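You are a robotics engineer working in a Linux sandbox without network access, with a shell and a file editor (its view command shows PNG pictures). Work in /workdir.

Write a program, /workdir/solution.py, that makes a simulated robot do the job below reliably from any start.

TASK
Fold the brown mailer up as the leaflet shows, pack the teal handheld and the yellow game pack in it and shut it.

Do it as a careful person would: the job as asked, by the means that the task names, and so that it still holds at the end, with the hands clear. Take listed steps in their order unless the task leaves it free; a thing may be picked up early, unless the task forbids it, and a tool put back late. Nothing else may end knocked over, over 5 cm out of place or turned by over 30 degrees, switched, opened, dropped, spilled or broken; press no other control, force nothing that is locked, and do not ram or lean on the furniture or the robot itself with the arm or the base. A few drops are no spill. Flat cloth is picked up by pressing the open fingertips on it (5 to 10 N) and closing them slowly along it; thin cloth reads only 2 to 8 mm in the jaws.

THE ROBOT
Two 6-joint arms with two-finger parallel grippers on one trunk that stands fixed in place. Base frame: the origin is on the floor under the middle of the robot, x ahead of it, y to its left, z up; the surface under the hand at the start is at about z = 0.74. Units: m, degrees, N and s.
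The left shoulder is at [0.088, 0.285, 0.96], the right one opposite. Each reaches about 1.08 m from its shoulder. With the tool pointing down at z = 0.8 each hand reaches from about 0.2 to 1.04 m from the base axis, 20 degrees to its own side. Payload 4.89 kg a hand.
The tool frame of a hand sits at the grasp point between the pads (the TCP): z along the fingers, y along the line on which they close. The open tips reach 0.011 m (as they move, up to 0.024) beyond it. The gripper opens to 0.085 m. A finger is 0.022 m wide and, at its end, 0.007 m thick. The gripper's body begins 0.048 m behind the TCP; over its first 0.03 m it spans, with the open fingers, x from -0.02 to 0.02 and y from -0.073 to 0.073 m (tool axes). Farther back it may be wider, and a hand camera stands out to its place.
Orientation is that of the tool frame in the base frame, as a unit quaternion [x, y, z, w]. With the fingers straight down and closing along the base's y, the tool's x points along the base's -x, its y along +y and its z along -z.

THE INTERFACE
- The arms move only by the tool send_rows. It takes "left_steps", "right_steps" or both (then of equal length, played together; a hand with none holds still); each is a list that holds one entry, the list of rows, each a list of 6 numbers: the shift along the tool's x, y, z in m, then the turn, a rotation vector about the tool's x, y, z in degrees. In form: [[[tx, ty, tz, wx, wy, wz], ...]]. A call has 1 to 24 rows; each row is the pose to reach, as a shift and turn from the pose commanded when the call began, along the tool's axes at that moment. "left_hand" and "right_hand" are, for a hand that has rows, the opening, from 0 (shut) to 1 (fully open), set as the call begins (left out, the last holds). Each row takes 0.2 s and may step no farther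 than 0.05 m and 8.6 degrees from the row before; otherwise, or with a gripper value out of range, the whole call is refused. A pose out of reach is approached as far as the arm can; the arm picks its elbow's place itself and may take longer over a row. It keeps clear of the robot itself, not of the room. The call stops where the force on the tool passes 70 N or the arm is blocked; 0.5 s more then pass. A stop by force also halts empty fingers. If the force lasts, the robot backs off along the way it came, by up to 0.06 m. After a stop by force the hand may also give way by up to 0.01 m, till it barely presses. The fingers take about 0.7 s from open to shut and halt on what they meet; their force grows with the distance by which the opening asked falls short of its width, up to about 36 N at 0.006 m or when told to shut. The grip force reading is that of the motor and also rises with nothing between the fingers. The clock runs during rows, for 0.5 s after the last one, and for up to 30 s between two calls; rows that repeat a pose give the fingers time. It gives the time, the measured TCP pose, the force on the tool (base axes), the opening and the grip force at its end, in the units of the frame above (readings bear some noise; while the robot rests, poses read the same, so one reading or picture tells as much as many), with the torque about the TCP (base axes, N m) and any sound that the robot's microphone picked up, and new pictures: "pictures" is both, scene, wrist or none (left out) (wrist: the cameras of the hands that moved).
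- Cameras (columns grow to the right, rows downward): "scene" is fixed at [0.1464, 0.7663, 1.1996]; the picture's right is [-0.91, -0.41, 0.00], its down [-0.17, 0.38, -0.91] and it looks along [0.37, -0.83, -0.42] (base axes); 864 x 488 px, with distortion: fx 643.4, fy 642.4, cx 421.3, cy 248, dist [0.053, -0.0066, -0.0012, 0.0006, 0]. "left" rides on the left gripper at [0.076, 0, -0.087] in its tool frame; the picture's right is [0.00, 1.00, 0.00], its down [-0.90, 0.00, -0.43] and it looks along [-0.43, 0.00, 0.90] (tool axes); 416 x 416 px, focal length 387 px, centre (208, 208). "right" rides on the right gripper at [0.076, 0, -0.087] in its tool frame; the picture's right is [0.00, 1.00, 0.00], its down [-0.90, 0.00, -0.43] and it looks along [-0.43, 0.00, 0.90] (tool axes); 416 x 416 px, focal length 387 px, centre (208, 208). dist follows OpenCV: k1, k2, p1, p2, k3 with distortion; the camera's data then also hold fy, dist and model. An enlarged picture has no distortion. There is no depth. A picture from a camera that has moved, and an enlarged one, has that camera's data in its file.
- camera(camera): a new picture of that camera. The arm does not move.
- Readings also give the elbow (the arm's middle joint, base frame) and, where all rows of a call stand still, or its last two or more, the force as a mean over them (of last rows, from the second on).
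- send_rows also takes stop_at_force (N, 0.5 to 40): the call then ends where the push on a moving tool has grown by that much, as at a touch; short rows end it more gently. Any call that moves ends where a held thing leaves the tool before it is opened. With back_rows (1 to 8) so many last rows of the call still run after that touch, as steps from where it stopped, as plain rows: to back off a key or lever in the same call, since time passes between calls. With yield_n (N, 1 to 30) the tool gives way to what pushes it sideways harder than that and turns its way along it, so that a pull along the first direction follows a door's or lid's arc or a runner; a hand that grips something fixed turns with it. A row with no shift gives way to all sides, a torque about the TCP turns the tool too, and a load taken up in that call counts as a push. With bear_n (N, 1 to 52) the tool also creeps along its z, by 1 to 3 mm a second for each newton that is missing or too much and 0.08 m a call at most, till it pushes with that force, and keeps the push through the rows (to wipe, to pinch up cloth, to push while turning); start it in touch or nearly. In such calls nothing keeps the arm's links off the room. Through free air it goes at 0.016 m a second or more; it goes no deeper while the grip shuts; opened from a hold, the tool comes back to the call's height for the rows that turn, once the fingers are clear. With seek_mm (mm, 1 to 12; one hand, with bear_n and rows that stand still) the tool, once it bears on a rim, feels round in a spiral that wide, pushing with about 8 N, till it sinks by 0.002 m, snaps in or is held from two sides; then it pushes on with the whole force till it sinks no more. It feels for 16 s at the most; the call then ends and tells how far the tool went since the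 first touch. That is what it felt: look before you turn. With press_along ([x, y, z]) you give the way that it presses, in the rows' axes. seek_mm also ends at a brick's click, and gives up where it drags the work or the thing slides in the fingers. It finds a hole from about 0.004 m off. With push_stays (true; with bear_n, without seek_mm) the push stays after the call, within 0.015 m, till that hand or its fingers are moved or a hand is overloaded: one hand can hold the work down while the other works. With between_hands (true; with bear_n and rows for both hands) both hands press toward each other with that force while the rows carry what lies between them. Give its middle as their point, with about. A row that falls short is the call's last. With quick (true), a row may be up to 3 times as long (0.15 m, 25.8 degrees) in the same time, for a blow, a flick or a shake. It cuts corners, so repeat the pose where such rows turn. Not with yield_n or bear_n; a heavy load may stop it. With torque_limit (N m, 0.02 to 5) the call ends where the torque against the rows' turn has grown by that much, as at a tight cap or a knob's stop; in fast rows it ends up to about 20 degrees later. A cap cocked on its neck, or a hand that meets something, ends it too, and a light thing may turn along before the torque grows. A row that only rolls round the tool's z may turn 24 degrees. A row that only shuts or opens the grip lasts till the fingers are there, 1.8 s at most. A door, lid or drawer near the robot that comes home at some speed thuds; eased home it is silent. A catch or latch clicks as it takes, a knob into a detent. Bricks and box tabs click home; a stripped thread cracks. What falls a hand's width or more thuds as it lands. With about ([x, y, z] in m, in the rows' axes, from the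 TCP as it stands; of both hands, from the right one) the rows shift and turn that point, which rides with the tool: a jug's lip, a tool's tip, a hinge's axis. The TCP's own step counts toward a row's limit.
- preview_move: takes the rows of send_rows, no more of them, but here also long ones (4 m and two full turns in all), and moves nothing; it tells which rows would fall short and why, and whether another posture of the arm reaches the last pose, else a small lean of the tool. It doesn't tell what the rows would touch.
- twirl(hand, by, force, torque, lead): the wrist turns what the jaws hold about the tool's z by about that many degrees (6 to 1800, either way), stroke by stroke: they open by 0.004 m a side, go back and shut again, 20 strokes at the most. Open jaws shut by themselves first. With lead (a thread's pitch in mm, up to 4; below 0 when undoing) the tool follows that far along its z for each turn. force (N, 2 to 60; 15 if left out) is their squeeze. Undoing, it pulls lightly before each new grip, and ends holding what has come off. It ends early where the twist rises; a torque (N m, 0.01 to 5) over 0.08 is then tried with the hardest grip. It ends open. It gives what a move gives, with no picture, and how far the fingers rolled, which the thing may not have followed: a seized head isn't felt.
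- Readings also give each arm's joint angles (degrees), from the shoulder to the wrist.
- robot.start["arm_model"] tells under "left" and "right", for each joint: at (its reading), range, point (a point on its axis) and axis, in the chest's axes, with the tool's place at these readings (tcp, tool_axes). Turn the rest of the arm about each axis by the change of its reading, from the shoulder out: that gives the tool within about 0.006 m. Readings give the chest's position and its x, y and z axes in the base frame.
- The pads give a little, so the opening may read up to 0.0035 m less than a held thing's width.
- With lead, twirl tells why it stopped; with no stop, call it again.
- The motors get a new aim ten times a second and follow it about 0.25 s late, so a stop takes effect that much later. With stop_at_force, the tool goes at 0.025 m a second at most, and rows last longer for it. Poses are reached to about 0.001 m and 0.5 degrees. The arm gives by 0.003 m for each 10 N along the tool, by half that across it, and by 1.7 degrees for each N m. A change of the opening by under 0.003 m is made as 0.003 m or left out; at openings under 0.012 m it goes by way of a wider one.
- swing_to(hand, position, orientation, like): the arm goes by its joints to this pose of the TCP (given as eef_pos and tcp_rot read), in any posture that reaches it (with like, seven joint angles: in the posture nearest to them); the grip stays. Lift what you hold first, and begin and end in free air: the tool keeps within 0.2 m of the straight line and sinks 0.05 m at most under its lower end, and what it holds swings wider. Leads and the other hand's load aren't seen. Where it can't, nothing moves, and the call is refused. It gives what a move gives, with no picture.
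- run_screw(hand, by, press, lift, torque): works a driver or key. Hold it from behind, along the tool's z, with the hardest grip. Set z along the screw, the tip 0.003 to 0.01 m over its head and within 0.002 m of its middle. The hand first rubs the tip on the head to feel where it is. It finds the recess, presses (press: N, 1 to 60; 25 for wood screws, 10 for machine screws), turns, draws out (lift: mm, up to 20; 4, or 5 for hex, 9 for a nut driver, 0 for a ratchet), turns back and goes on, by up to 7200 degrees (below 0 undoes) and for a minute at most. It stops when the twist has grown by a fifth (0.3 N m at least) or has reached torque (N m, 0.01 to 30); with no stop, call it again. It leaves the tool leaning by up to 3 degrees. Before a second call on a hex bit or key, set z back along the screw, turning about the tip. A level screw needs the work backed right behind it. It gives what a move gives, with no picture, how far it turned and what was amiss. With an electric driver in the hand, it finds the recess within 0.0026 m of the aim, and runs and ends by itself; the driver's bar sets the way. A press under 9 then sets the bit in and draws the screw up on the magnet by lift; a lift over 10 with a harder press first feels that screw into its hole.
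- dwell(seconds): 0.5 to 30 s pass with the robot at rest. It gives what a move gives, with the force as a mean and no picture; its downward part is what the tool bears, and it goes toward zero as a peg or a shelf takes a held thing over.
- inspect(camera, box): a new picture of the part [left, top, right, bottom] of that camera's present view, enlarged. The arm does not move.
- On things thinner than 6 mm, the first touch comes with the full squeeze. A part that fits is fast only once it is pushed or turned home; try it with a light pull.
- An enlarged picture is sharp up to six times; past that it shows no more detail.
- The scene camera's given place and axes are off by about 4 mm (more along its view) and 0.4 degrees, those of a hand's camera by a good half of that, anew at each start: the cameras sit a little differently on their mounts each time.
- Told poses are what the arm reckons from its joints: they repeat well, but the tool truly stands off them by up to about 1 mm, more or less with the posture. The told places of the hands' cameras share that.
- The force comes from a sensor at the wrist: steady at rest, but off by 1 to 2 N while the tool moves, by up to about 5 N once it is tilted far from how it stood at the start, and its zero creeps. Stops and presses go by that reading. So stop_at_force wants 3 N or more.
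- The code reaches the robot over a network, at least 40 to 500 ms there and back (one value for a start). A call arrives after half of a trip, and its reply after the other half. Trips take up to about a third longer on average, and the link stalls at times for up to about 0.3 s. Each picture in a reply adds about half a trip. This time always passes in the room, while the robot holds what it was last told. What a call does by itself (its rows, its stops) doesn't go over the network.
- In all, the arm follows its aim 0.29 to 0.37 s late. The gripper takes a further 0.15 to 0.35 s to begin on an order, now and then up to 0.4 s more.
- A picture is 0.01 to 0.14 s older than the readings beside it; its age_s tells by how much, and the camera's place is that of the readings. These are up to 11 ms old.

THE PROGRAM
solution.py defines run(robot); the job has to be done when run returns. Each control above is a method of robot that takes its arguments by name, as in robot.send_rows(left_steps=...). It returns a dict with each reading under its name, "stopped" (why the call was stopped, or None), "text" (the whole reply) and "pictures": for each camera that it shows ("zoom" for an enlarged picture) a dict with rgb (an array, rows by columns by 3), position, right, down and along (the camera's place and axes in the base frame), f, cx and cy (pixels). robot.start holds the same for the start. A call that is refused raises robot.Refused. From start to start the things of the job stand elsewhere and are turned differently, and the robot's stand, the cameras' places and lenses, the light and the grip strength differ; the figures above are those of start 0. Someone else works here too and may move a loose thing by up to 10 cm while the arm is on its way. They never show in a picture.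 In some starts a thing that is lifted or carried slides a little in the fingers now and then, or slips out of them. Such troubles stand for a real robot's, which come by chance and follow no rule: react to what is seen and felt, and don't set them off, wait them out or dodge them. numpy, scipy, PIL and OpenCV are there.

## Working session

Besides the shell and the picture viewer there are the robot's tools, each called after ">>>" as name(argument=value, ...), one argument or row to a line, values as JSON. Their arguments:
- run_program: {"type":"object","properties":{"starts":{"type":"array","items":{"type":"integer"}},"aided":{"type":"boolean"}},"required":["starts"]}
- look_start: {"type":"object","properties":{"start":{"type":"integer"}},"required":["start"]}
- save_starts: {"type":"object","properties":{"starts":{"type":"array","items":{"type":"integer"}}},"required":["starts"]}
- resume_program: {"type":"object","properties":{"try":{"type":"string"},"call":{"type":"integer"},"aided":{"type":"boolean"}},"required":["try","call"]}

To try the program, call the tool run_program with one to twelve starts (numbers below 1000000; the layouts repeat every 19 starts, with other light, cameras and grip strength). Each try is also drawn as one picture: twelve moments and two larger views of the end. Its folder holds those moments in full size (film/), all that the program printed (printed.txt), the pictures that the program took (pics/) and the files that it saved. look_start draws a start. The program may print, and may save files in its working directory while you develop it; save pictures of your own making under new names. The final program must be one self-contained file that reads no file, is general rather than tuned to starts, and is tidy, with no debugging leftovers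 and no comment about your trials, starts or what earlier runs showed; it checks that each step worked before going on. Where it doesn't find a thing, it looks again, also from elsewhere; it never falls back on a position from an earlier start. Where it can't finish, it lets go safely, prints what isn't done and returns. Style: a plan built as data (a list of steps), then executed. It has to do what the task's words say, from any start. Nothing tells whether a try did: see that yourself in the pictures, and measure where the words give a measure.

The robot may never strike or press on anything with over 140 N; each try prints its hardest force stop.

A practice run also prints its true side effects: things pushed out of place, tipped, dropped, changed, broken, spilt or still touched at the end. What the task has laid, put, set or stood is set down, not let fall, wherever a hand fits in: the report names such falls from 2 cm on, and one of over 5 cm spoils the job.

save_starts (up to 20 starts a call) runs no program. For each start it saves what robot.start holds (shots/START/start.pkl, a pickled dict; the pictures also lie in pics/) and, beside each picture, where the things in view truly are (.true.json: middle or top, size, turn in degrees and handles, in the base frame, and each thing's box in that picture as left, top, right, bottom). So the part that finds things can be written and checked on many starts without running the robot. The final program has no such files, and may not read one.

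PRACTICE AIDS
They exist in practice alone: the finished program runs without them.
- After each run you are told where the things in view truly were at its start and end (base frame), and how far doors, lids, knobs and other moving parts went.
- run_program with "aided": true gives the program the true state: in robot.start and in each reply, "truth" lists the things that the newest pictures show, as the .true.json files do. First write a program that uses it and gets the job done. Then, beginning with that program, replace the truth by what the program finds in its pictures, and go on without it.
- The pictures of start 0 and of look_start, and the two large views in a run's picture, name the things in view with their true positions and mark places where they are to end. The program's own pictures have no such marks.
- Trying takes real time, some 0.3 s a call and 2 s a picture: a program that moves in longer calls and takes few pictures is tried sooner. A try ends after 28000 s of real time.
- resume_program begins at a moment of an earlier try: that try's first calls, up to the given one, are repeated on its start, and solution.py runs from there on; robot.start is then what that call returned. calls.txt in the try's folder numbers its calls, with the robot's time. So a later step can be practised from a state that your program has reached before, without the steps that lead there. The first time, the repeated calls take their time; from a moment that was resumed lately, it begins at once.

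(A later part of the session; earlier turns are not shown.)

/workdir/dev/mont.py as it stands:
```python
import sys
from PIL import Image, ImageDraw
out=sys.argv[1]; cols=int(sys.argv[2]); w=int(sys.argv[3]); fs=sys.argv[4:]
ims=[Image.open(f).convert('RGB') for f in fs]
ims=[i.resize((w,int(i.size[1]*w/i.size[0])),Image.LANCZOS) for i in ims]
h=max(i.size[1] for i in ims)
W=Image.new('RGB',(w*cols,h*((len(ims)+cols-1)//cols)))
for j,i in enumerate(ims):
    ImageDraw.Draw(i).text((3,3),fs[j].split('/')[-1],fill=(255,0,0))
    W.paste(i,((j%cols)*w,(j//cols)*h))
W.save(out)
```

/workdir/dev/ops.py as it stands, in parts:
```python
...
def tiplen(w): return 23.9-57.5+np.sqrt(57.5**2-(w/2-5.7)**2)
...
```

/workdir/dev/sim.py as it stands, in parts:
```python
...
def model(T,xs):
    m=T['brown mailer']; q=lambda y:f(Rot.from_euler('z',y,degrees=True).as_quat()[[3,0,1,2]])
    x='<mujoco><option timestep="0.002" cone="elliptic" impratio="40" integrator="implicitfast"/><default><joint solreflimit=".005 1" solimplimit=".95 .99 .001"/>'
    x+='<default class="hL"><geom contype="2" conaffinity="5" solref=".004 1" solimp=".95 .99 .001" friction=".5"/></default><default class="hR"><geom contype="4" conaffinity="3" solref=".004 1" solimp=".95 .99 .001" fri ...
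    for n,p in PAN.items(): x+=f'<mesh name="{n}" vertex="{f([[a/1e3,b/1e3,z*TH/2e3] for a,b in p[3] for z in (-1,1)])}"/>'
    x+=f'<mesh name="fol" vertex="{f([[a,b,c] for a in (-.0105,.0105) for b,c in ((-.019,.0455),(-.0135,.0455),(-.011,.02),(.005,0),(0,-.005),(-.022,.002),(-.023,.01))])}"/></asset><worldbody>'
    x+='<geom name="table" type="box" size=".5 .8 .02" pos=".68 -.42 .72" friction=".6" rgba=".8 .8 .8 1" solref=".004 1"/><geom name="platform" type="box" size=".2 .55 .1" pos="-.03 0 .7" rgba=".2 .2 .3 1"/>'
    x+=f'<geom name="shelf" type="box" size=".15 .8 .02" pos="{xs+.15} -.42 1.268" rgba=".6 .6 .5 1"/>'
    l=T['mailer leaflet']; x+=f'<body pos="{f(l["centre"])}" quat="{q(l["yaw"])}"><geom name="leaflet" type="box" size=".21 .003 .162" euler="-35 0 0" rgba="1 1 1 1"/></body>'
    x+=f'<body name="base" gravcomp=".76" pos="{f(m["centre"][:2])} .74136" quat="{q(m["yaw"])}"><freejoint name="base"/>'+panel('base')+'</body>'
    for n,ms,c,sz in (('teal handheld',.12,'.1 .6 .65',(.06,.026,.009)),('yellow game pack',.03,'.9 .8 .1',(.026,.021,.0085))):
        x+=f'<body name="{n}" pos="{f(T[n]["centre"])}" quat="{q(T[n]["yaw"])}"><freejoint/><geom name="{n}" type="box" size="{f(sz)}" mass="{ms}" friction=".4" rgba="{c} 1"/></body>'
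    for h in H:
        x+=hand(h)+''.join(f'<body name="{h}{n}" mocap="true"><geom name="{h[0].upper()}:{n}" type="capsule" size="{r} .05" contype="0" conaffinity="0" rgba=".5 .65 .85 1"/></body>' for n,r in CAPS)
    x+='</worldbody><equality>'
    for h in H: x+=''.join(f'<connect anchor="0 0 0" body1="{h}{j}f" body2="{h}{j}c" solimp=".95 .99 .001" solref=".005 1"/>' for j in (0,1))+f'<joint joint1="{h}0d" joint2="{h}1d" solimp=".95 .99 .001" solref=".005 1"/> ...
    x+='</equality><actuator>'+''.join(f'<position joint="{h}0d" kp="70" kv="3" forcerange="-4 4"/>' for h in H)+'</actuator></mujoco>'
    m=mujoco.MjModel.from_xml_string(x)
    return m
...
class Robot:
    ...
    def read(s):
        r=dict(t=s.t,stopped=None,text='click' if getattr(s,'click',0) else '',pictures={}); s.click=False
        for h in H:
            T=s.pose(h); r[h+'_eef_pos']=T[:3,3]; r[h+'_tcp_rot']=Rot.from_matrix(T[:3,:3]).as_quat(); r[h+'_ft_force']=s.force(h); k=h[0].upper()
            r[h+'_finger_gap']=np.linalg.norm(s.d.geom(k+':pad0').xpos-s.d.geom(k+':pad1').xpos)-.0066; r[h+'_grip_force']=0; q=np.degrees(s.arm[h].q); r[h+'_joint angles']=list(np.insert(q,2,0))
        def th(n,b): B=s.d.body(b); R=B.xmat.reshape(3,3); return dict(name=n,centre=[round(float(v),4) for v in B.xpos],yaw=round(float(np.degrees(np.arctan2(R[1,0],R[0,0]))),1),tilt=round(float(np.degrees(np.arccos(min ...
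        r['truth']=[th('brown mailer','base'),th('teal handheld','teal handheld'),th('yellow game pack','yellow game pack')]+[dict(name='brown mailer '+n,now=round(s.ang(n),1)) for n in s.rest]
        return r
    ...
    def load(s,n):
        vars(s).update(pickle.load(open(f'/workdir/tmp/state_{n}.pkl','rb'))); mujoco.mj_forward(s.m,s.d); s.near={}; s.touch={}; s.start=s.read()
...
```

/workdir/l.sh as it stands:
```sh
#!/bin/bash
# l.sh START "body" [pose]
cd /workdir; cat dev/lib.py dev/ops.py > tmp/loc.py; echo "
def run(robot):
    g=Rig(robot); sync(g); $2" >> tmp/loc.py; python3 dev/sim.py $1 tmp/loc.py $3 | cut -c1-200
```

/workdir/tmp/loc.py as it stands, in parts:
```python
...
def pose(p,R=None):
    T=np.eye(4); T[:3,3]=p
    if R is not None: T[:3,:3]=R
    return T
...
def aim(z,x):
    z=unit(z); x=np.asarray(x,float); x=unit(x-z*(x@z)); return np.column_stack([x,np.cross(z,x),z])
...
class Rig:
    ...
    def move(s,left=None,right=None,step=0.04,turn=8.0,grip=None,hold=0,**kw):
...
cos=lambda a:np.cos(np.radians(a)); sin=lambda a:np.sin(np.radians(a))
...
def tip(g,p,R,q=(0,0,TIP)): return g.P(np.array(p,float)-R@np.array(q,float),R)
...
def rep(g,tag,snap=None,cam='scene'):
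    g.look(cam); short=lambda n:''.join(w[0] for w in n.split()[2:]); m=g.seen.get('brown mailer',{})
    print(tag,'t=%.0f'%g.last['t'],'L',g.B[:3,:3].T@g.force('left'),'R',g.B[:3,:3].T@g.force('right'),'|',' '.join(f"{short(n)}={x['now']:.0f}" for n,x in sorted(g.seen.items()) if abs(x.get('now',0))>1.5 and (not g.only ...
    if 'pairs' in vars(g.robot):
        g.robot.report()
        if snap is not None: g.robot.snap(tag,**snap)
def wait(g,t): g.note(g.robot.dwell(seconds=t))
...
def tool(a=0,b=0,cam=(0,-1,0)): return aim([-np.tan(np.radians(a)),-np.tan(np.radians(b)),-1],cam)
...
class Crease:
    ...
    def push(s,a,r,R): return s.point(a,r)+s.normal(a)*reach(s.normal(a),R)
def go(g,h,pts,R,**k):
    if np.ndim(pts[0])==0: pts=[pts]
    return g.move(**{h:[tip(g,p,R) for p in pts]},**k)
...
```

>>> resume_program(
  try="040_start4",
  call=148,
  aided=true,
)

```text
start 4: the program ran to its end; ended at 312 s after 63 calls; force stops 0; side effects: return box is still touched; picture: runs/041_start4/film.png
truly, at the start (base frame, m): brown mailer middle [0.49, 0.09, 0.741], turned -96.0 degrees; teal handheld middle [0.609, -0.185, 0.749], turned 32.0 degrees; brown mailer inside top [0.494, 0.09, 0.743], turned -96.0 degrees; yellow game pack middle [0.657, 0.272, 0.748], turned -140.0 degrees; yellow cloth middle [0.69, -0.363, 0.756], its own corners [[0.665, -0.295, 0.741], [0.614, -0.378, 0.741], [0.744, -0.483, 0.741], [0.784, -0.305, 0.741]], 34% lying open; brown mailer right lid wing middle [0.649, -0.034, 0.741], turned to 0.0 degrees (shut 90.0, open 0.0); brown mailer right back ear middle [0.561, -0.036, 0.741], turned to 0.0 degrees (shut 90.0, open 0.0); brown mailer right inner wall middle [0.469, -0.1, 0.741], turned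 to 0.0 degrees (shut 90.0, open 0.0); mailer leaflet middle [0.927, -0.043, 0.873], turned -97.0 degrees; brown mailer right wall top middle [0.473, -0.068, 0.741], turned to 0.0 degrees (shut 90.0, open 0.0); brown mailer left inner wall middle [0.51, 0.279, 0.741], turned to 0.0 degrees (shut 90.0, open 0.0); brown mailer right outer wall middle [0.476, -0.035, 0.741], turned to -0.0 degrees (shut 90.0, open 0.0); brown mailer left wall top middle [0.507, 0.247, 0.741], turned to 0.0 degrees (shut 90.0, open 0.0); brown mailer left back ear middle [0.586, 0.198, 0.741], turned to 0.0 degrees (shut 90.0, open 0.0); brown mailer left lid wing middle [0.671, 0.177, 0.741], turned to 0.0 degrees (shut 90.0, open 0.0); brown mailer left outer wall middle [0.503, 0.215, 0.741], turned to -0.0 degrees (shut 90.0, open 0.0)
truly, at the end (base frame, m): brown mailer middle [0.467, 0.019, 0.741], turned -95.0 degrees; teal handheld middle [0.609, -0.185, 0.749], turned 32.0 degrees; brown mailer inside top [0.471, 0.018, 0.743], turned -95.0 degrees; brown mailer left wall top middle [0.475, 0.111, 0.8], turned to 92.1 degrees (shut 90.0, open 0.0); brown mailer right inner wall middle [0.459, -0.07, 0.772], turned to 91.4 degrees (shut 90.0, open 0.0); brown mailer right outer wall middle [0.458, -0.077, 0.771], turned to 89.5 degrees (shut 90.0, open 0.0); brown mailer front wall middle [0.41, 0.024, 0.771], turned to 89.4 degrees (shut 90.0, open 0.0); brown mailer right wall top middle [0.458, -0.074, 0.801], turned to 87.9 degrees (shut 90.0, open 0.0); brown mailer back wall middle [0.523, 0.013, 0.771], turned to 89.3 degrees (shut 90.0, open 0.0); brown mailer left inner wall middle [0.475, 0.107, 0.771], turned to 87.2 degrees (shut 90.0, open 0.0); brown mailer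 left outer wall middle [0.476, 0.114, 0.771], turned to 89.5 degrees (shut 90.0, open 0.0); brown mailer left front ear middle [0.444, 0.114, 0.77], turned to 89.5 degrees (shut 90.0, open 0.0); brown mailer lid middle [0.541, 0.012, 0.853], turned to -17.2 degrees (shut 90.0, open 0.0); brown mailer right lid wing middle [0.531, -0.094, 0.854], turned to -0.0 degrees (shut 90.0, open 0.0); yellow cloth middle [0.69, -0.363, 0.756], its own corners [[0.665, -0.295, 0.741], [0.614, -0.378, 0.741], [0.744, -0.483, 0.741], [0.784, -0.305, 0.741]], 34% lying open
truly, parts that move: brown mailer right lid wing turns from 90 (shut) to 0 (open) degrees: 0 at the start, 0 to 0 on the way, -0 at the end; brown mailer right back ear turns from 90 (shut) to 0 (open) degrees: 0 at the start, 0 to 89.6 on the way, 89.4 at the end; brown mailer right inner wall turns from 90 (shut) to 0 (open) degrees: 0 at the start, 0 to 112.9 on the way, 91.4 at the end; brown mailer right wall top turns from 90 (shut) to 0 (open) degrees: 0 at the start, 0 to 94.3 on the way, 87.9 at the end; brown mailer left inner wall turns from 90 (shut) to 0 (open) degrees: 0 at the start, 0 to 140.9 on the way, 87.2 at the end; brown mailer right outer wall turns from 90 (shut) to 0 (open) degrees: -0 at the start, -0 to 90 on the way, 89.5 at the end; brown mailer left wall top turns from 90 (shut) to 0 (open) degrees: 0 at the start, 0 to 94.4 on the way, 92.1 at the end; brown mailer left back ear turns from 90 (shut) to 0 (open) degrees: 0 at the start, -7.6 to 0 on the way, -7.6 at the end
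0.018, 0.741] -95.0 0
ear free t=255 L [-0.4 -0.6  0.3] R [ 3.8 -5.5 38.5] | bw=89 fw=88 lfe=-14 | [0.465, 0.018, 0.741] -95.0 0
ear t=264 L [-1.1  0.3  0. ] R [ 3.4 -5.9 40.2] | bw=89 fw=89 lfe=158 | [0.465, 0.018, 0.741] -95.0 0
ear free t=266 L [-0.3 -0.2  0.6] R [ 4.2 -5.3 40.4] | bw=89 fw=89 lfe=91 | [0.465, 0.018, 0.741] -95.0 0
side p1 t=280 L [-5.4 -0.7  7.2] R [ 4.2 -7.  39.6] | bw=89 fw=89 lfe=91 liw=56 lwt=8 | [0.465, 0.018, 0.741] -95.0 0
free t=281 L [ 0.5 -0.1  0.2] R [ 4.1 -7.  39.8] | bw=89 fw=89 lfe=91 liw=26 | [0.465, 0.018, 0.741] -95.0 0
under t=283 L [-0.7 -0.3  0.8] R [ 3.9 -7.2 39.8] | bw=89 fw=89 lfe=91 liw=30 low=2 lwt=2 | [0.465, 0.018, 0.741] -95.0 0
half t=286 L [-1.6 -0.6  0.4] R [ 3.9 -6.7 40. ] | bw=89 fw=89 lfe=91 liw=43 low=35 lwt=8 | [0.465, 0.018, 0.741] -95.0 0
up t=288 L [-0.8 -0.1  2.2] R [ 3.4 -6.6 39.5] | bw=89 fw=89 lfe=91 liw=79 low=68 lwt=12 | [0.466, 0.018, 0.741] -95.0 0
roll 81 t=289 L [-0.9 -0.7  2.7] R [ 3.7 -6.5 39.5] | bw=89 fw=89 lfe=91 liw=86 low=74 | [0.466, 0.018, 0.741] -95.0 0
roll 74 t=290 L [-0.9  0.9  2.2] R [ 3.6 -6.6 40.3] | bw=89 fw=89 lfe=91 liw=94 low=79 | [0.466, 0.018, 0.741] -95.0 0
roll 68 t=292 L [0.1 0.3 2. ] R [ 3.6 -6.3 39.8] | bw=89 fw=89 lfe=91 liw=107 low=84 | [0.466, 0.019, 0.741] -95.0 0
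roll 65 t=293 L [ 0.6 -0.   3.6] R [ 3.5 -5.8 39.2] | bw=89 fw=89 lfe=89 liw=121 low=85 | [0.466, 0.019, 0.741] -95.0 0
in 28 t=294 L [2.4 0.5 3.2] R [ 3.2 -6.  39.6] | bw=89 fw=89 liw=141 low=90 | [0.466, 0.019, 0.741] -95.0 0
in 20 t=296 L [ 5.4 -0.8  5.2] R [ 3.4 -6.  39.4] | bw=89 fw=89 liw=132 low=91 lwt=32 | [0.466, 0.019, 0.741] -95.0 0
in 14 t=297 L [ 4.7 -0.1  5.7] R [ 3.  -5.5 39.3] | bw=89 fw=89 liw=127 low=90 lwt=43 | [0.466, 0.019, 0.741] -95.0 0
tilted t=300 L [ 0.8 -4.3  0.8] R [ 2.9 -4.9 40.1] | bw=89 fw=89 liw=127 low=90 | [0.467, 0.019, 0.741] -95.0 0
shut t=302 L [-5.2 -2.6 21.2] R [ 3.6 -4.2 39.5] | bw=89 fw=89 liw=120 low=90 | [0.467, 0.019, 0.741] -95.0 0
['heard: click, click']
bear t=306 L [-1.2  3.9 42.7] R [ 2.7 -2.9 38.6] | bw=89 fw=89 liw=86 low=90 lwt=94 | [0.467, 0.018, 0.741] -95.0 0
[]
bear t=309 L [-1.2  0.3 51.5] R [ 2.3 -3.5 38.6] | bw=89 fw=89 liw=86 low=90 lwt=94 | [0.467, 0.018, 0.741] -95.0 0
side done t=312 L [ 0.9  1.1 -1. ] R [ 3.2 -4.4 40.1] | bw=89 fw=89 liw=87 low=90 lwt=92 | [0.467, 0.019, 0.741] -95.0 0
tray t=312 L [ 0.9  1.1 -1. ] R [ 3.2 -4.4 40.1] | bw=89 fw=89 liw=87 low=90 lwt=92 l=-17 rfe=90 riw=91 row=90 rwt=88 | [0.467, 0.019, 0.741] -95.0 0
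```

View /workdir/runs/041_start4/film.png

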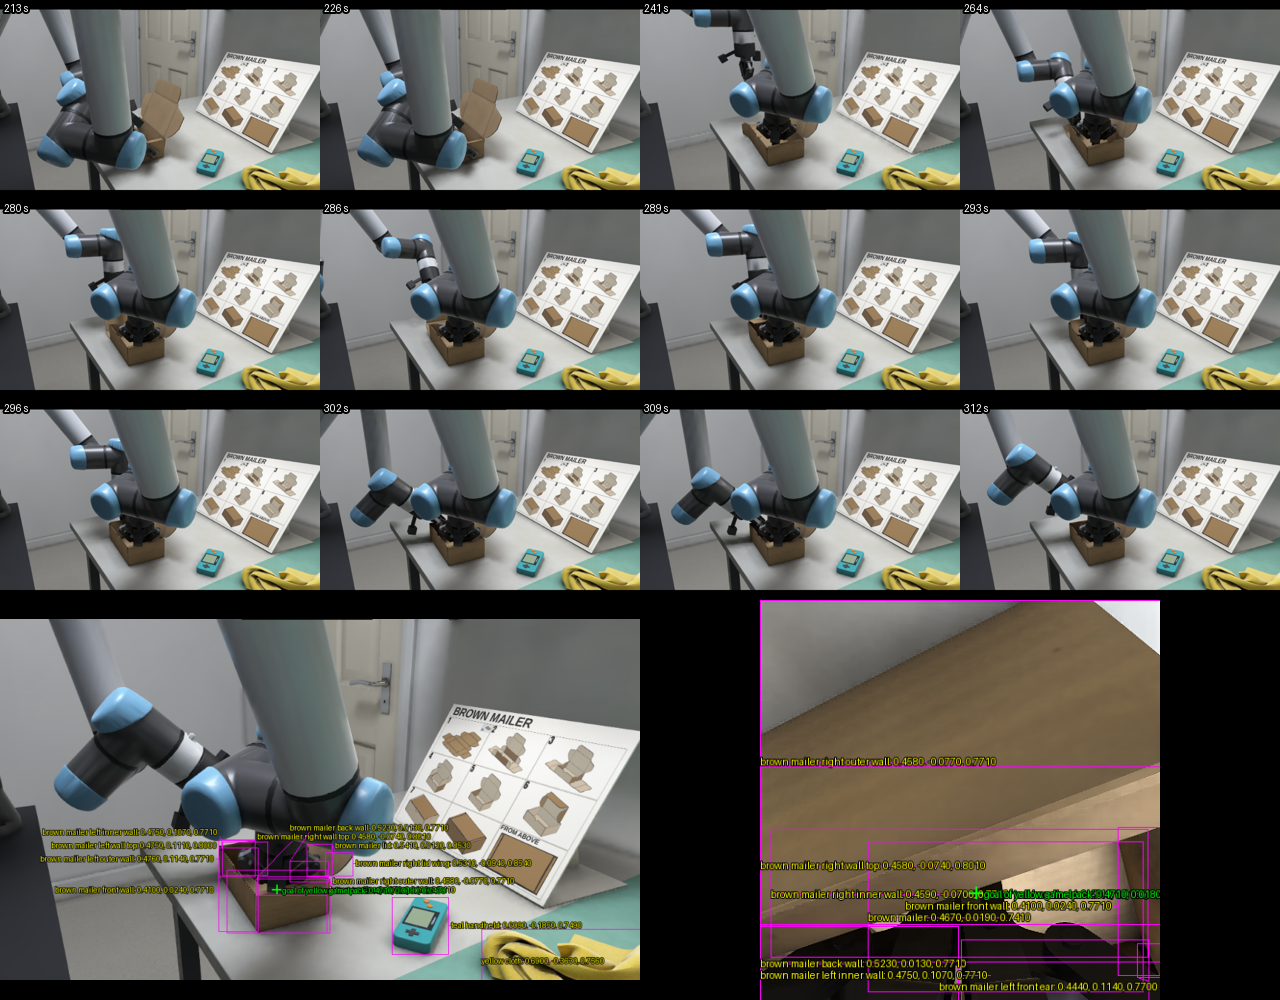

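```bash
cd /workdir; tail -2 runs/041_start4/calls.txt; ls runs/00*/ | head -60 | tr '\n' ' '; ls tmp | tr '\n' ' '
```

```text
210 311.9 s camera
211 311.9 s camera
runs/002_start12/: calls.txt film film.png pics printed.txt solution.py  runs/003_start4/: calls.txt film film.png pics printed.txt solution.py  runs/004_start7/: calls.txt film film.png pics printed.txt solution.py  runs/005_start7/: calls.txt film film.png pics printed.txt solution.py  runs/006_start7/: calls.txt film film.png pics printed.txt solution.py  runs/007_start7/: calls.txt film film.png pics printed.txt solution.py  runs/008_start4/: calls.txt film film.png pics printed.txt solution.py  runs/009_start4/: calls.txt film film.png a.png body.py film.png geom.py loc.py m.png m0.png m1.png m2.png s.py sim.png state_ears.pkl state_last.pkl state_side.pkl state_tray.pkl state_walls.pkl v.png 
```

```bash
cd /workdir; python3 - <<'E'
import json,glob
f=sorted(glob.glob('shots/4/pics/*scene*.true.json'))[0]
d=json.load(open(f)); d=d if isinstance(d,list) else d.get('things',d)
for t in d:
    if t['name'] in('brown mailer','brown mailer inside','teal handheld','yellow game pack','brown mailer lid','brown mailer tuck flap') or 'goal' in t['name']: print(t)
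E
ls runs/003_start4/pics runs/002_start12/pics runs/001*/pics | tr '\n' ' ' | cut -c1-1500
```

```text
{'name': 'brown mailer', 'centre': [0.49, 0.09, 0.741], 'size': [0.191, 0.113, 0.003], 'yaw': -96.0, 'tilt': 0, 'foot_top_z': [0.74, 0.743], 'box': [296, 311, 426, 389]}
{'name': 'teal handheld', 'centre': [0.609, -0.185, 0.749], 'size': [0.12, 0.052, 0.018], 'yaw': 32.0, 'tilt': 0, 'foot_top_z': [0.74, 0.758], 'box': [529, 376, 605, 453]}
{'name': 'brown mailer inside', 'top': [0.494, 0.09, 0.743], 'size': [0.147, 0.086], 'yaw': -96.0}
{'name': 'yellow game pack', 'centre': [0.657, 0.272, 0.748], 'size': [0.052, 0.042, 0.017], 'yaw': -140.0, 'tilt': 0, 'foot_top_z': [0.74, 0.757], 'box': [382, 266, 416, 288]}
runs/002_start12/pics: 000_left.json 000_left.png 000_right.json 000_right.png 000_scene.json 000_scene.png 001_zoom.json 001_zoom.png 002_zoom.json 002_zoom.png 003_zoom.json 003_zoom.png 004_zoom.json 004_zoom.png 005_zoom.json 005_zoom.png 006_zoom.json 006_zoom.png  runs/003_start4/pics: 000_left.json 000_left.png 000_right.json 000_right.png 000_scene.json 000_scene.png 001_left.json 001_left.png 001_right.json 001_right.png 003_zoom.json 003_zoom.png 006_zoom.json 006_zoom.png 008_zoom.json 008_zoom.png 010_zoom.json 010_zoom.png 028_left.json 028_left.png 029_zoom.json 029_zoom.png 032_left.json 032_left.png 033_zoom.json 033_zoom.png 035_left.json 035_left.png ls: cannot access 'runs/001*/pics': No such file or directory
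```

```bash
cd /workdir; python3 dev/mont.py tmp/m.png 3 520 runs/002_start12/pics/00[1-6]_zoom.png
```

```text
(no output)
```

View /workdir/tmp/m.png

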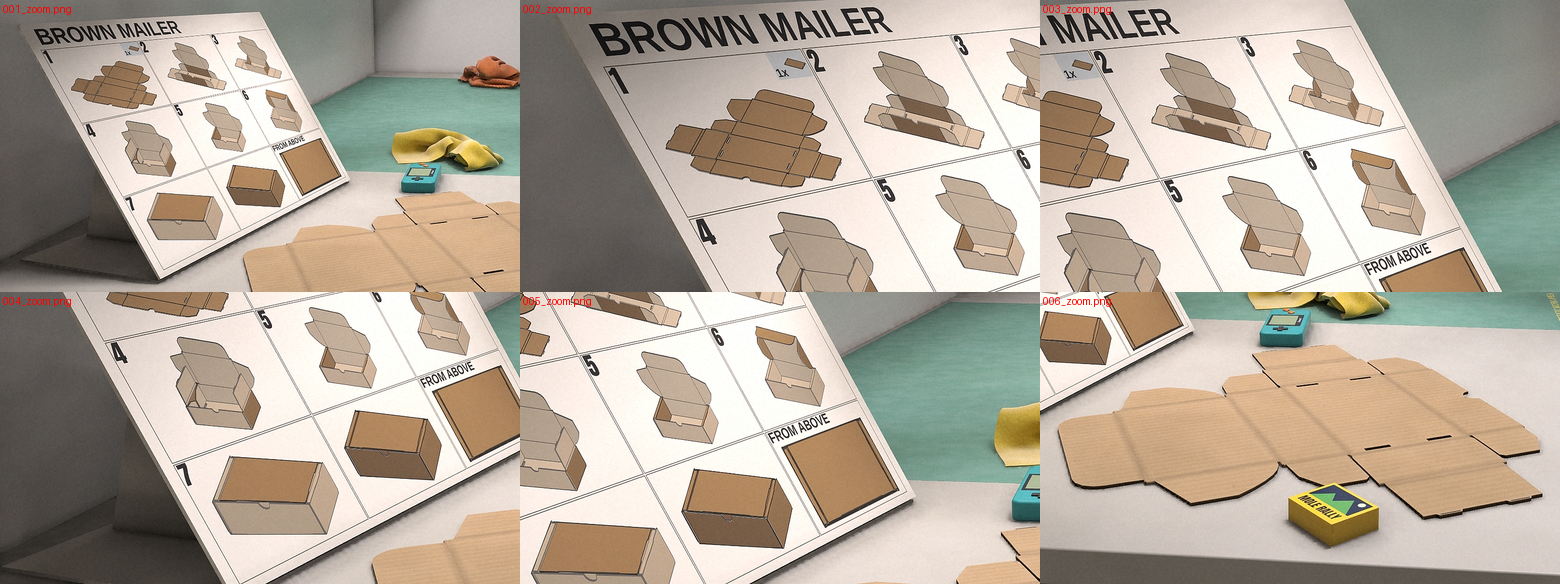

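```bash
cd /workdir; cat >> dev/ops.py <<'E'
def lid_angle(g): return g.T['brown mailer lid']['now']+g.T['brown mailer back wall']['now']-90
def wing(g,h,top=172):
    s=SIGN[h]; f=lid_angle(g); d=np.array([0,-sin(f),cos(f)]); n=np.array([0,-cos(f),-sin(f)])
    c=Crease(np.array([s*84.5,56.4,60.35])+36*d,[s,0,0],n); R=lambda a:tool(s*45,np.interp(a,[0,150],[8,-10]))
    way=lambda A:[tip(g,c.push(a,33,R(a)),R(a)) for a in A]
    g.move(**{h:[tip(g,[s*200,40,130],R(0)),tip(g,c.push(0,33,R(0))+[s*70,22,15],R(0)),tip(g,c.push(0,33,R(0))+[0,20,0],R(0))]},grip={h:0}); rep(g,'behind',IV)
    g.move(**{h:way(np.linspace(0,90,9))}); rep(g,'wing 90',IV)
    g.move(**{h:way(np.linspace(100,top,8))}); wait(g,4); rep(g,'wing',IV)
    g.move(**{h:way(np.linspace(top-15,75,6))+[tip(g,[s*170,20,130],R(90))]}); rep(g,'wing free',IV)
def hold_ridge(g,h,v=10,n=45):
    s=SIGN[h]; R=tool(s*30,0,(s,0,0)); p=np.array([s*97.25,v,61.6])+R[:,0]*2
    go(g,h,[p+[s*20,0,60],p+[0,0,6]],R,grip={h:0})
    g.move(**{h:g.cmd[h]},hold=4,bear_n=n,push_stays=True,press_along=list(map(float,g.cmd[h][:3,:3].T@[0,0,-1])))
def shut(g,h,u=15):
    W=48; H0=np.array([u,56.4,60.35]); dirv=lambda a:np.array([0,-sin(a),cos(a)]); out=lambda a:np.array([0,cos(a),sin(a)])
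    def front(p,t,w=W):
        R=tool(0,-t,(SIGN[h],0,0)); k=np.sign(R[1,1]); return tip(g,p,R,(0,-k*w/2,tiplen(w)))
    def back(p,t,w=W):
        R=tool(0,-t,(SIGN[h],0,0)); k=np.sign(R[1,1]); return tip(g,p,R,(0,k*(w/2+5.5),tiplen(w)))
    def front_out(p,t,w=W):
        R=tool(0,-t,(SIGN[h],0,0)); k=np.sign(R[1,1]); return tip(g,p,R,(0,-k*(w/2+5.5),tiplen(w)))
    flap=lambda f,x,r:H0+109.5*dirv(f)+r*dirv(f+x)+HT*out(f+x)
    f0=lid_angle(g); SV2=dict(az=80,el=10,size=.42,at=(0,0,110))
    p=flap(f0,8,30)
    g.move(**{h:[front_out(p+[170,25,30],0),front_out(p+[0,25,25],0),front_out(p+[0,20,0],0)]},grip={h:W}); rep(g,'behind',SV2)
    g.move(**{h:[front_out(flap(f,8,30),np.interp(f,[0,45],[0,10])) for f in np.linspace(f0,45,9)]}); rep(g,'lid 45',SV2)
    g.move(**{h:[front_out(flap(f,8,np.interp(f,[45,85],[30,36])),np.interp(f,[45,85],[10,25])) for f in np.linspace(50,85,6)]}); rep(g,'lid 85',SV2)
    g.move(**{h:[front(flap(f,x,r),t) for f,x,r,t in((87,20,38,32),(86,35,38,38),(85,50,38,42),(83,62,38,44))]}); rep(g,'flap 60',SV2)
    for f,x,r,t in((80,72,38,44),(76,82,37,42),(70,94,36,40),(64,104,35,38),(60,112,35,36),(60,119,35,36)):
        g.move(**{h:front(flap(f,x,r),t)},step=0.006); rep(g,f'{f} {x}',SV2)
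    for f,x,r,t in((66,117,33,38),(72,112,28,40)):
        g.move(**{h:front(flap(f,x,r),t)},step=0.006); rep(g,f'{f} {x}',SV2)
    lid=lambda f,r:H0+r*dirv(f)+HT*out(f)
    for f,r,t in((74,85,36),(82,97,30),(91.5,99,25)):
        g.move(**{h:back(lid(f,r),t)},step=0.006); rep(g,f'down {f}',SV2)
    g.move(**{h:pose([0,0,.07])@g.cmd[h]}); wait(g,2); rep(g,'shut',SV2)
E
./l.sh tray "g.only='l tf llw rlw bw fw'.split(); wing(g,'left'); unpress(g,'right'); go(g,'right',[[60,-20,130],[220,-20,150]],D); hold2(g,'left',28); wing(g,'right'); unpress(g,'left'); go(g,'left',[[-50,-30,160],[-200,-20,150]],D); robot.save('wings')" | cut -c1-170
```

```text
behind t=269 L [-0.1  0.1 -0. ] R [-1.7  2.1 40.4] | bw=89 fw=89 l=-28 tf=10 | [0.4644, 0.0202, 0.7413] -90.7 0.1
   near: L:coupler~left lid wing=0 R:coupler~front wall=2
   touch: R:pad>b=52 | peak 0 50
wing 90 t=271 L [-3.2  0.2  1.5] R [-3.3  1.9 45.7] | bw=90 fw=89 llw=89 l=-18 tf=10 | [0.4635, 0.0204, 0.7413] -90.2 0.1
   near: L:coupler~left lid wing=-0 R:coupler~lid=-0 R:driver~lid=1 R:coupler~front wall=2 R:driver~right lid wing=3 R:coupler~back wall=3
   touch: R:pad>b=48 L:coupler>llw=2 R:coupler>l=1 L:back>llw=7 | peak 5 49
wing t=277 L [-1.1 -1.8  2. ] R [ 1.3  2.9 38.4] | bw=82 fw=89 llw=150 l=-25 tf=10 | [0.4656, 0.0197, 0.7413] -91.5 0.0
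   near: R:coupler~front wall=1
   touch: R:pad>b=109 L:back>llw=1 L:pad>llw=8 | peak 10 50
wing free t=279 L [-0. -0.  0.] R [ 0.6  2.7 39.6] | bw=89 fw=89 llw=91 l=-19 tf=10 | [0.4657, 0.0198, 0.7414] -91.5 0.1
   near: R:coupler~front wall=1
   touch: R:pad>b=44 L:pad>llw=4 | peak 4 44
behind t=292 L [ 0.1 -0.1 40.3] R [0.  1.  0.5] | bw=83 fw=89 llw=84 l=-19 rlw=4 tf=10 | [0.467, 0.0203, 0.7414] -91.9 0.1
   near: L:driver~left lid wing=-0 R:coupler~right lid wing=-0 L:coupler~front wall=0 L:coupler~left lid wing=0 R:link~right lid wing=3
   touch: L:driver>llw=8 L:pad>b=52 R:back>rlw=5 R:coupler>rlw=2 | peak 44 40
wing 90 t=295 L [-0.1  0.4 40. ] R [ 2.  -0.   0.9] | bw=84 fw=89 llw=84 l=-20 rlw=88 tf=9 | [0.467, 0.0203, 0.7414] -91.9 0.1
   near: L:coupler~left lid wing=-0 L:driver~left lid wing=-0 R:coupler~right lid wing=1
   touch: L:pad>b=45 R:coupler>rlw=3 L:coupler>llw=5 R:back>rlw=4 L:driver>llw=5 | peak 42 4
wing t=301 L [-3.3  5.8 43.1] R [ 0.5 -1.8  2.9] | bw=82 fw=89 llw=91 l=-23 rlw=145 tf=9 | [0.4701, 0.0215, 0.7414] -90.0 0.1
   near: L:driver~left lid wing=-0 L:coupler~left lid wing=0
   touch: L:pad>b=48 R:pad>rlw=5 L:driver>llw=4 | peak 46 5
wing free t=303 L [-2.7  4.7 41.3] R [ 0. -0.  0.] | bw=84 fw=89 llw=88 l=-20 rlw=88 tf=10 | [0.4701, 0.0214, 0.7413] -89.9 0.0
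   near: L:driver~left lid wing=-0 L:coupler~left lid wing=-0
   touch: L:pad>b=44 R:pad>rlw=3 L:driver>llw=7 L:coupler>llw=2 | peak 44 4
   near: L:coupler~left lid wing=-0 L:driver~left lid wing=0
   touch: L:coupler>llw=0 | peak 42 0
t=307
```

```bash
cd /workdir; ./l.sh tray "g.only='l tf llw rlw bw fw'.split(); unpress(g,'right'); go(g,'right',[[60,-20,130]],D); hold_ridge(g,'right'); wing(g,'left'); unpress(g,'right'); go(g,'right',[[220,-20,150]],D); hold_ridge(g,'left'); wing(g,'right'); robot.save('wings'); robot.film=[]; shut(g,'right')" | cut -c1-170
```

```text
behind t=278 L [0. 0. 0.] R [ 4.4  4.3 44.8] | bw=90 fw=89 l=-27 tf=9 | [0.4657, 0.0207, 0.7413] -90.9 0.1
   near: L:coupler~left lid wing=0 L:coupler~R:coupler=20 L:driver~R:coupler=21 L:coupler~R:driver=24 L:driver~R:driver=24
   touch: R:pad>rwt=21 | peak 0 47
wing 90 t=280 L [-2.7  1.3 -0.6] R [ 6.3  0.2 42.4] | bw=91 fw=89 llw=89 l=-18 tf=10 | [0.4649, 0.0213, 0.7418] -90.6 0.4
   near: L:coupler~left lid wing=-0 R:coupler~right lid wing=-0 R:driver~right lid wing=3
   touch: L:coupler>llw=3 R:pad>rwt=23 R:coupler>rlw=1 L:back>llw=4 | peak 4 47
wing t=286 L [-1.7 -1.   0.5] R [ 4.5  4.  44.9] | bw=82 fw=89 llw=147 l=-26 tf=9 | [0.4688, 0.0234, 0.7413] -92.8 0.1
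   near: R:coupler~right lid wing=3
   touch: L:back>llw=2 L:pad>llw=8 R:pad>rwt=26 | peak 11 47
wing free t=288 L [-0. -0. -0.] R [ 5.4  4.1 44.8] | bw=89 fw=89 llw=89 l=-22 tf=10 | [0.4697, 0.0239, 0.7413] -93.1 0.1
   touch: L:pad>llw=3 R:pad>rwt=28 | peak 3 47
behind t=301 L [-4.5 -0.  44.9] R [0. 0. 0.] | bw=89 fw=89 llw=89 l=-22 tf=10 | [0.4697, 0.0255, 0.7413] -93.3 0.1
   touch: L:pad>lwt=28 | peak 46 45
wing 90 t=303 L [-4.7 -1.4 45.4] R [ 2.7  1.  -0.1] | bw=91 fw=89 llw=89 l=-18 rlw=82 tf=10 | [0.4665, 0.0239, 0.7429] -95.0 1.0
   near: R:coupler~right lid wing=0
   touch: L:pad>lwt=34 R:back>rlw=3 | peak 48 3
wing t=309 L [-4.6  1.6 44.4] R [ 1.8 -1.7  0.7] | bw=83 fw=89 llw=89 l=-26 rlw=148 tf=9 | [0.4684, 0.0226, 0.7413] -94.0 0.1
   touch: R:back>rlw=7 L:pad>lwt=34 R:pad>rlw=9 | peak 48 11
wing free t=311 L [-3.6  0.8 45.3] R [ 0. -0.  0.] | bw=89 fw=89 llw=89 l=-21 rlw=89 tf=10 | [0.4683, 0.0216, 0.7412] -94.1 0.1
   touch: R:pad>rlw=3 L:pad>lwt=35 | peak 48 3
behind t=316 L [-2.5  0.2 45.9] R [0. 0. 0.] | bw=89 fw=89 llw=89 l=-21 rlw=89 tf=10 | [0.4673, 0.0191, 0.7413] -95.1 0.1
   touch: L:pad>lwt=35 | peak 48 0
lid 45 t=318 L [-3.1 -1.1 47.1] R [-0.1  0.4  1.3] | bw=91 fw=89 llw=89 l=43 rlw=89 tf=12 | [0.4654, 0.018, 0.7413] -96.0 0.1
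   touch: L:pad>lwt=37 R:back>tf=2 R:pad>tf=1 | peak 48 2
lid 85 t=320 L [-1.4  0.4 45.8] R [ 0.1 -0.4  1.1] | bw=91 fw=89 llw=89 l=83 rlw=89 tf=12 | [0.4653, 0.0163, 0.7413] -96.6 0.1
   touch: R:pad>tf=1 L:pad>lwt=48 | peak 51 2
flap 60 t=321 L [-3.2  0.4 44.9] R [-1.3 -5.4  3.2] | bw=90 fw=91 llw=89 l=87 rlw=89 tf=51 | [0.4653, 0.0159, 0.7413] -96.7 0.1
   touch: R:pad>tf=7 L:pad>lwt=37 | peak 47 8
80 72 t=322 L [-4.5  1.9 45. ] R [-1.9 -6.   3.9] | bw=88 fw=91 llw=89 l=88 rlw=89 tf=52 | [0.4665, 0.0157, 0.7413] -96.4 0.1
   touch: R:pad>tf=8 L:pad>lwt=33 | peak 46 9
76 82 t=323 L [-4.9  4.  44.4] R [-1.9 -5.2  3.6] | bw=85 fw=91 llw=89 l=90 rlw=89 tf=47 | [0.468, 0.0154, 0.7413] -95.9 0.1
   touch: R:pad>tf=8 L:pad>lwt=35 | peak 49 10
70 94 t=324 L [-4.4  2.9 48.2] R [-0.3 -1.1  1.4] | bw=91 fw=90 llw=89 l=87 rlw=89 tf=24 | [0.47, 0.0138, 0.741] -95.2 0.1
   touch: R:pad>tf=23 L:pad>lwt=42 L:pad>low=41 | peak 50 11
64 104 t=326 L [-0.2  0.1  1.4] R [ 0.4 -0.5  1.4] | bw=91 fw=90 llw=89 l=83 rlw=89 tf=24 | [0.4712, 0.0117, 0.7414] -95.3 0.1
   touch: R:pad>tf=2 L:pad>low=36 | peak 48 3
60 112 t=327 L [-0.2  0.   4.6] R [ 0.6 -0.3  1.4] | bw=91 fw=90 llw=89 l=80 rlw=89 tf=24 | [0.4759, 0.0112, 0.7414] -94.9 0.1
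   touch: R:pad>tf=2 | peak 4 2
60 119 t=327 L [-0.4  0.  45.4] R [ 0.6 -1.3  1.5] | bw=91 fw=90 llw=89 l=80 rlw=89 tf=24 | [0.4792, 0.0112, 0.7414] -94.1 0.1
   touch: R:pad>tf=2 L:pad>low=0 | peak 46 2
66 117 t=328 L [-0.4  0.  45. ] R [0.1 0.3 1.3] | bw=91 fw=90 llw=89 l=84 rlw=89 tf=24 | [0.4792, 0.0112, 0.7423] -94.1 0.8
   touch: R:pad>tf=1 L:pad>low=0 | peak 45 2
72 112 t=329 L [-0.4  0.  45. ] R [-0.   0.3  1.3] | bw=91 fw=90 llw=89 l=87 rlw=89 tf=24 | [0.479, 0.0112, 0.7453] -94.1 3.8
   touch: R:pad>tf=1 | peak 45 2
down 74 t=331 L [-0.4  0.  45. ] R [-0.6 -3.9  9.3] | bw=91 fw=90 llw=89 l=87 rlw=89 tf=23 | [0.4745, 0.0103, 0.7644] -94.2 24.2
   touch: R:pad>tf=9 | peak 45 11
down 82 t=332 L [-0.4  0.  45. ] R [0.6 0.4 7. ] | bw=91 fw=90 llw=89 l=87 rlw=89 tf=23 | [0.4705, 0.0101, 0.7719] -94.3 33.0
   touch: R:pad>tf=7 R:pad>l=12 | peak 45 10
down 91.5 t=333 L [-0.4  0.  45. ] R [ 1.9 -1.3 44.3] | bw=91 fw=89 llw=89 l=88 rlw=89 tf=18 | [0.4684, 0.0096, 0.7748] -94.4 36.9
   touch: R:pad>l=40 | peak 45 46
shut t=336 L [-0.4  0.  45. ] R [ 0.2 -0.4  1. ] | bw=91 fw=90 llw=89 l=59 rlw=89 tf=25 | [0.4743, 0.0092, 0.7659] -94.4 25.9
   touch: R:pad>l=1 R:pad>tf=1 | peak 45 44
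   touch:  | peak 0 0
t=336
```

```bash
cd /workdir; python3 - <<'E'
s=open('dev/ops.py').read()
a=s.index("def shut(")
s=s[:a]+'''dirv=lambda a:np.array([0,-sin(a),cos(a)]); outv=lambda a:np.array([0,cos(a),sin(a)])
SV2=dict(az=80,el=10,size=.45,at=(0,0,120))
def flap_fold(g,h,u=15):
    H0=np.array([u,56.4,60.35]); f0=lid_angle(g); s=SIGN[h]
    def at(f,t,du=0,r=14): return tip(g,H0+109.5*dirv(f)+r*dirv(t)+[du,0,0],aim(-dirv(t),(s,0,0)))
    g.move(**{h:[tip(g,[s*200,30,190],tool(0,0,(s,0,0))),at(f0,0,s*150),at(f0,0)]},grip={h:70}); rep(g,'astride',SV2)
    g.move(grip={h:0},hold=4); rep(g,'pinch',SV2)
    g.move(**{h:[at(f0+(-40-f0)*k/8,80*k/8) for k in range(1,9)]}); wait(g,4); rep(g,'flap',SV2)
    g.move(**{h:[at(-40+12*k/4,80-38*k/4) for k in range(1,5)]}); rep(g,'back',SV2)
    g.move(grip={h:40},hold=3); g.move(**{h:at(-28,42,0,75)}); rep(g,'flap free',SV2)
def shut(g,h,u=15):
    W=48; H0=np.array([u,56.4,60.35]); s=SIGN[h]
    def finger(p,t,y):
        R=tool(0,-t,(s,0,0)); k=np.sign(R[1,1]); return tip(g,p,R,(0,k*y,tiplen(W)))
    flap=lambda f,x,r:H0+109.5*dirv(f)+r*dirv(f+x)+HT*outv(f+x)
    lid=lambda f,r:H0+r*dirv(f)+HT*outv(f)
    f0=lid_angle(g); b=W/2
    g.move(**{h:[finger(lid(f0,80)+[s*170,15,60],0,b),finger(lid(f0,80)+[0,25,75],0,b),finger(lid(f0,80)+[0,25,0],0,b)]},grip={h:W}); rep(g,'behind',SV2)
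'''
open('dev/ops.py','w').write(s)
s=open('dev/sim.py').read()
s=s.replace('impratio="40"','impratio="40" noslip_iterations="3"')
open('dev/sim.py','w').write(s)
E
time ./l.sh tray "robot.m.opt.noslip_iterations=4; g.only='l tf llw rlw bw fw'.split(); wing(g,'left'); unpress(g,'right'); go(g,'right',[[60,-20,130],[220,-20,150]],D); hold_ridge(g,'left',-10); wing(g,'right'); robot.save('wings'); robot.film=[]; flap_fold(g,'right'); robot.save('flap')" | cut -c1-170
```

```text
behind t=269 L [0. 0. 0.] R [-1.5  1.7 39.4] | bw=89 fw=89 l=-28 tf=9 | [0.4642, 0.0201, 0.7413] -90.8 0.1
   near: L:coupler~left lid wing=0 R:coupler~front wall=2
   touch: R:pad>b=81 | peak 1 51
wing 90 t=271 L [-2.8  0.3  0.5] R [-2.5 -0.1 35.8] | bw=91 fw=89 llw=89 l=-18 tf=9 | [0.4634, 0.0202, 0.741] -90.3 0.1
   near: L:coupler~left lid wing=-0 R:coupler~lid=0 R:driver~lid=1 R:coupler~front wall=2 R:driver~right lid wing=3 R:coupler~back wall=3
   touch: R:pad>b=70 L:coupler>llw=2 L:back>llw=6 | peak 5 48
wing t=277 L [-0.3 -1.1  2.2] R [ 1.7  3.4 42.4] | bw=82 fw=89 llw=150 l=-25 tf=10 | [0.4653, 0.0195, 0.7412] -91.5 0.0
   near: R:coupler~front wall=2 R:coupler~back wall=3 R:coupler~lid=4
   touch: R:pad>b=47 L:back>llw=0 L:pad>llw=11 | peak 10 48
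wing free t=279 L [-0. -0.  0.] R [ 0.5  3.3 42.2] | bw=89 fw=89 llw=91 l=-19 tf=10 | [0.4651, 0.0197, 0.7413] -91.4 0.1
   near: R:coupler~front wall=2
   touch: R:pad>b=45 L:pad>llw=5 | peak 4 47
behind t=292 L [ 0.3 -5.8 45.2] R [ 0. -0.  0.] | bw=90 fw=90 llw=91 l=-18 tf=10 | [0.4621, 0.018, 0.7413] -93.1 0.1
   touch: L:pad>lwt=27 | peak 47 42
wing 90 t=294 L [-5.8 -5.2 45.6] R [ 9.5 -0.7  4.5] | bw=91 fw=89 llw=91 l=-10 rlw=86 tf=10 | [0.4571, 0.0158, 0.7468] -96.0 3.4
   near: R:coupler~right lid wing=-0 R:link~right lid wing=0
   touch: R:link>rlw=1 L:pad>lwt=36 R:coupler>rlw=2 R:back>rlw=5 R:pad>rlw=6 | peak 47 10
wing t=301 L [-3.5 -2.7 45.3] R [ 2.9 -0.8  0.9] | bw=83 fw=89 llw=91 l=16 rlw=124 tf=10 | [0.4879, 0.0207, 0.7464] -78.3 3.2
   touch: R:back>rlw=28 R:pad>rlw=22 L:pad>lwt=44 | peak 65 60
wing free t=303 L [-0.6 -3.3 45.1] R [ 0.  0. -0.] | bw=90 fw=89 llw=91 l=18 rlw=72 tf=10 | [0.4859, 0.019, 0.7456] -79.7 2.7
   touch: R:back>rlw=2 L:pad>lwt=38 | peak 47 3
astride t=307 L [-0.8 -2.5 42.5] R [ 0.  0. -0.] | bw=90 fw=89 llw=91 l=18 rlw=72 tf=10 | [0.4841, 0.0174, 0.7458] -80.9 2.8
   touch: L:pad>lwt=35 | peak 46 0
pinch t=309 L [ 3.4 -2.3 45.3] R [ 9.4 -0.  21.3] | bw=91 fw=89 llw=91 l=22 rlw=71 tf=-21 | [0.4719, 0.0091, 0.7506] -88.7 5.7
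   near: R:link~tuck flap=2
   touch: L:pad>lwt=33 R:pad>tf=39 | peak 50 23
flap t=316 L [-1.8  1.7 45.2] R [23.8 17.8 28.9] | bw=91 fw=89 llw=91 l=-40 rlw=72 tf=121 | [0.4679, 0.0101, 0.7487] -89.7 4.6
   near: R:w~right outer wall=-6 R:fore~right outer wall=-5 R:w~right wall top=-4 R:w~front wall=-4 R:fore~right wall top=-3 R:w~right front ear=-3 R:fore~front wall=-3 R
   touch: R:pad>tf=56 L:pad>lwt=26 | peak 50 45
back t=319 L [-3.1  3.5 45. ] R [17.3 10.3 23. ] | bw=91 fw=89 llw=91 l=-28 rlw=72 tf=71 | [0.4681, 0.0101, 0.7486] -89.5 4.5
   near: R:link~tuck flap=2
   touch: R:pad>tf=51 L:pad>lwt=24 | peak 46 43
flap free t=321 L [-4.4  0.1 45.1] R [0. 0. 0.] | bw=90 fw=89 llw=91 l=-23 rlw=72 tf=68 | [0.4645, 0.0081, 0.7502] -91.6 5.4
   touch: L:pad>lwt=25 L:pad>low=25 | peak 47 31
   touch:  | peak 0 0
t=321
real	0m8.093s
user	0m8.150s
sys	0m0.086s
```

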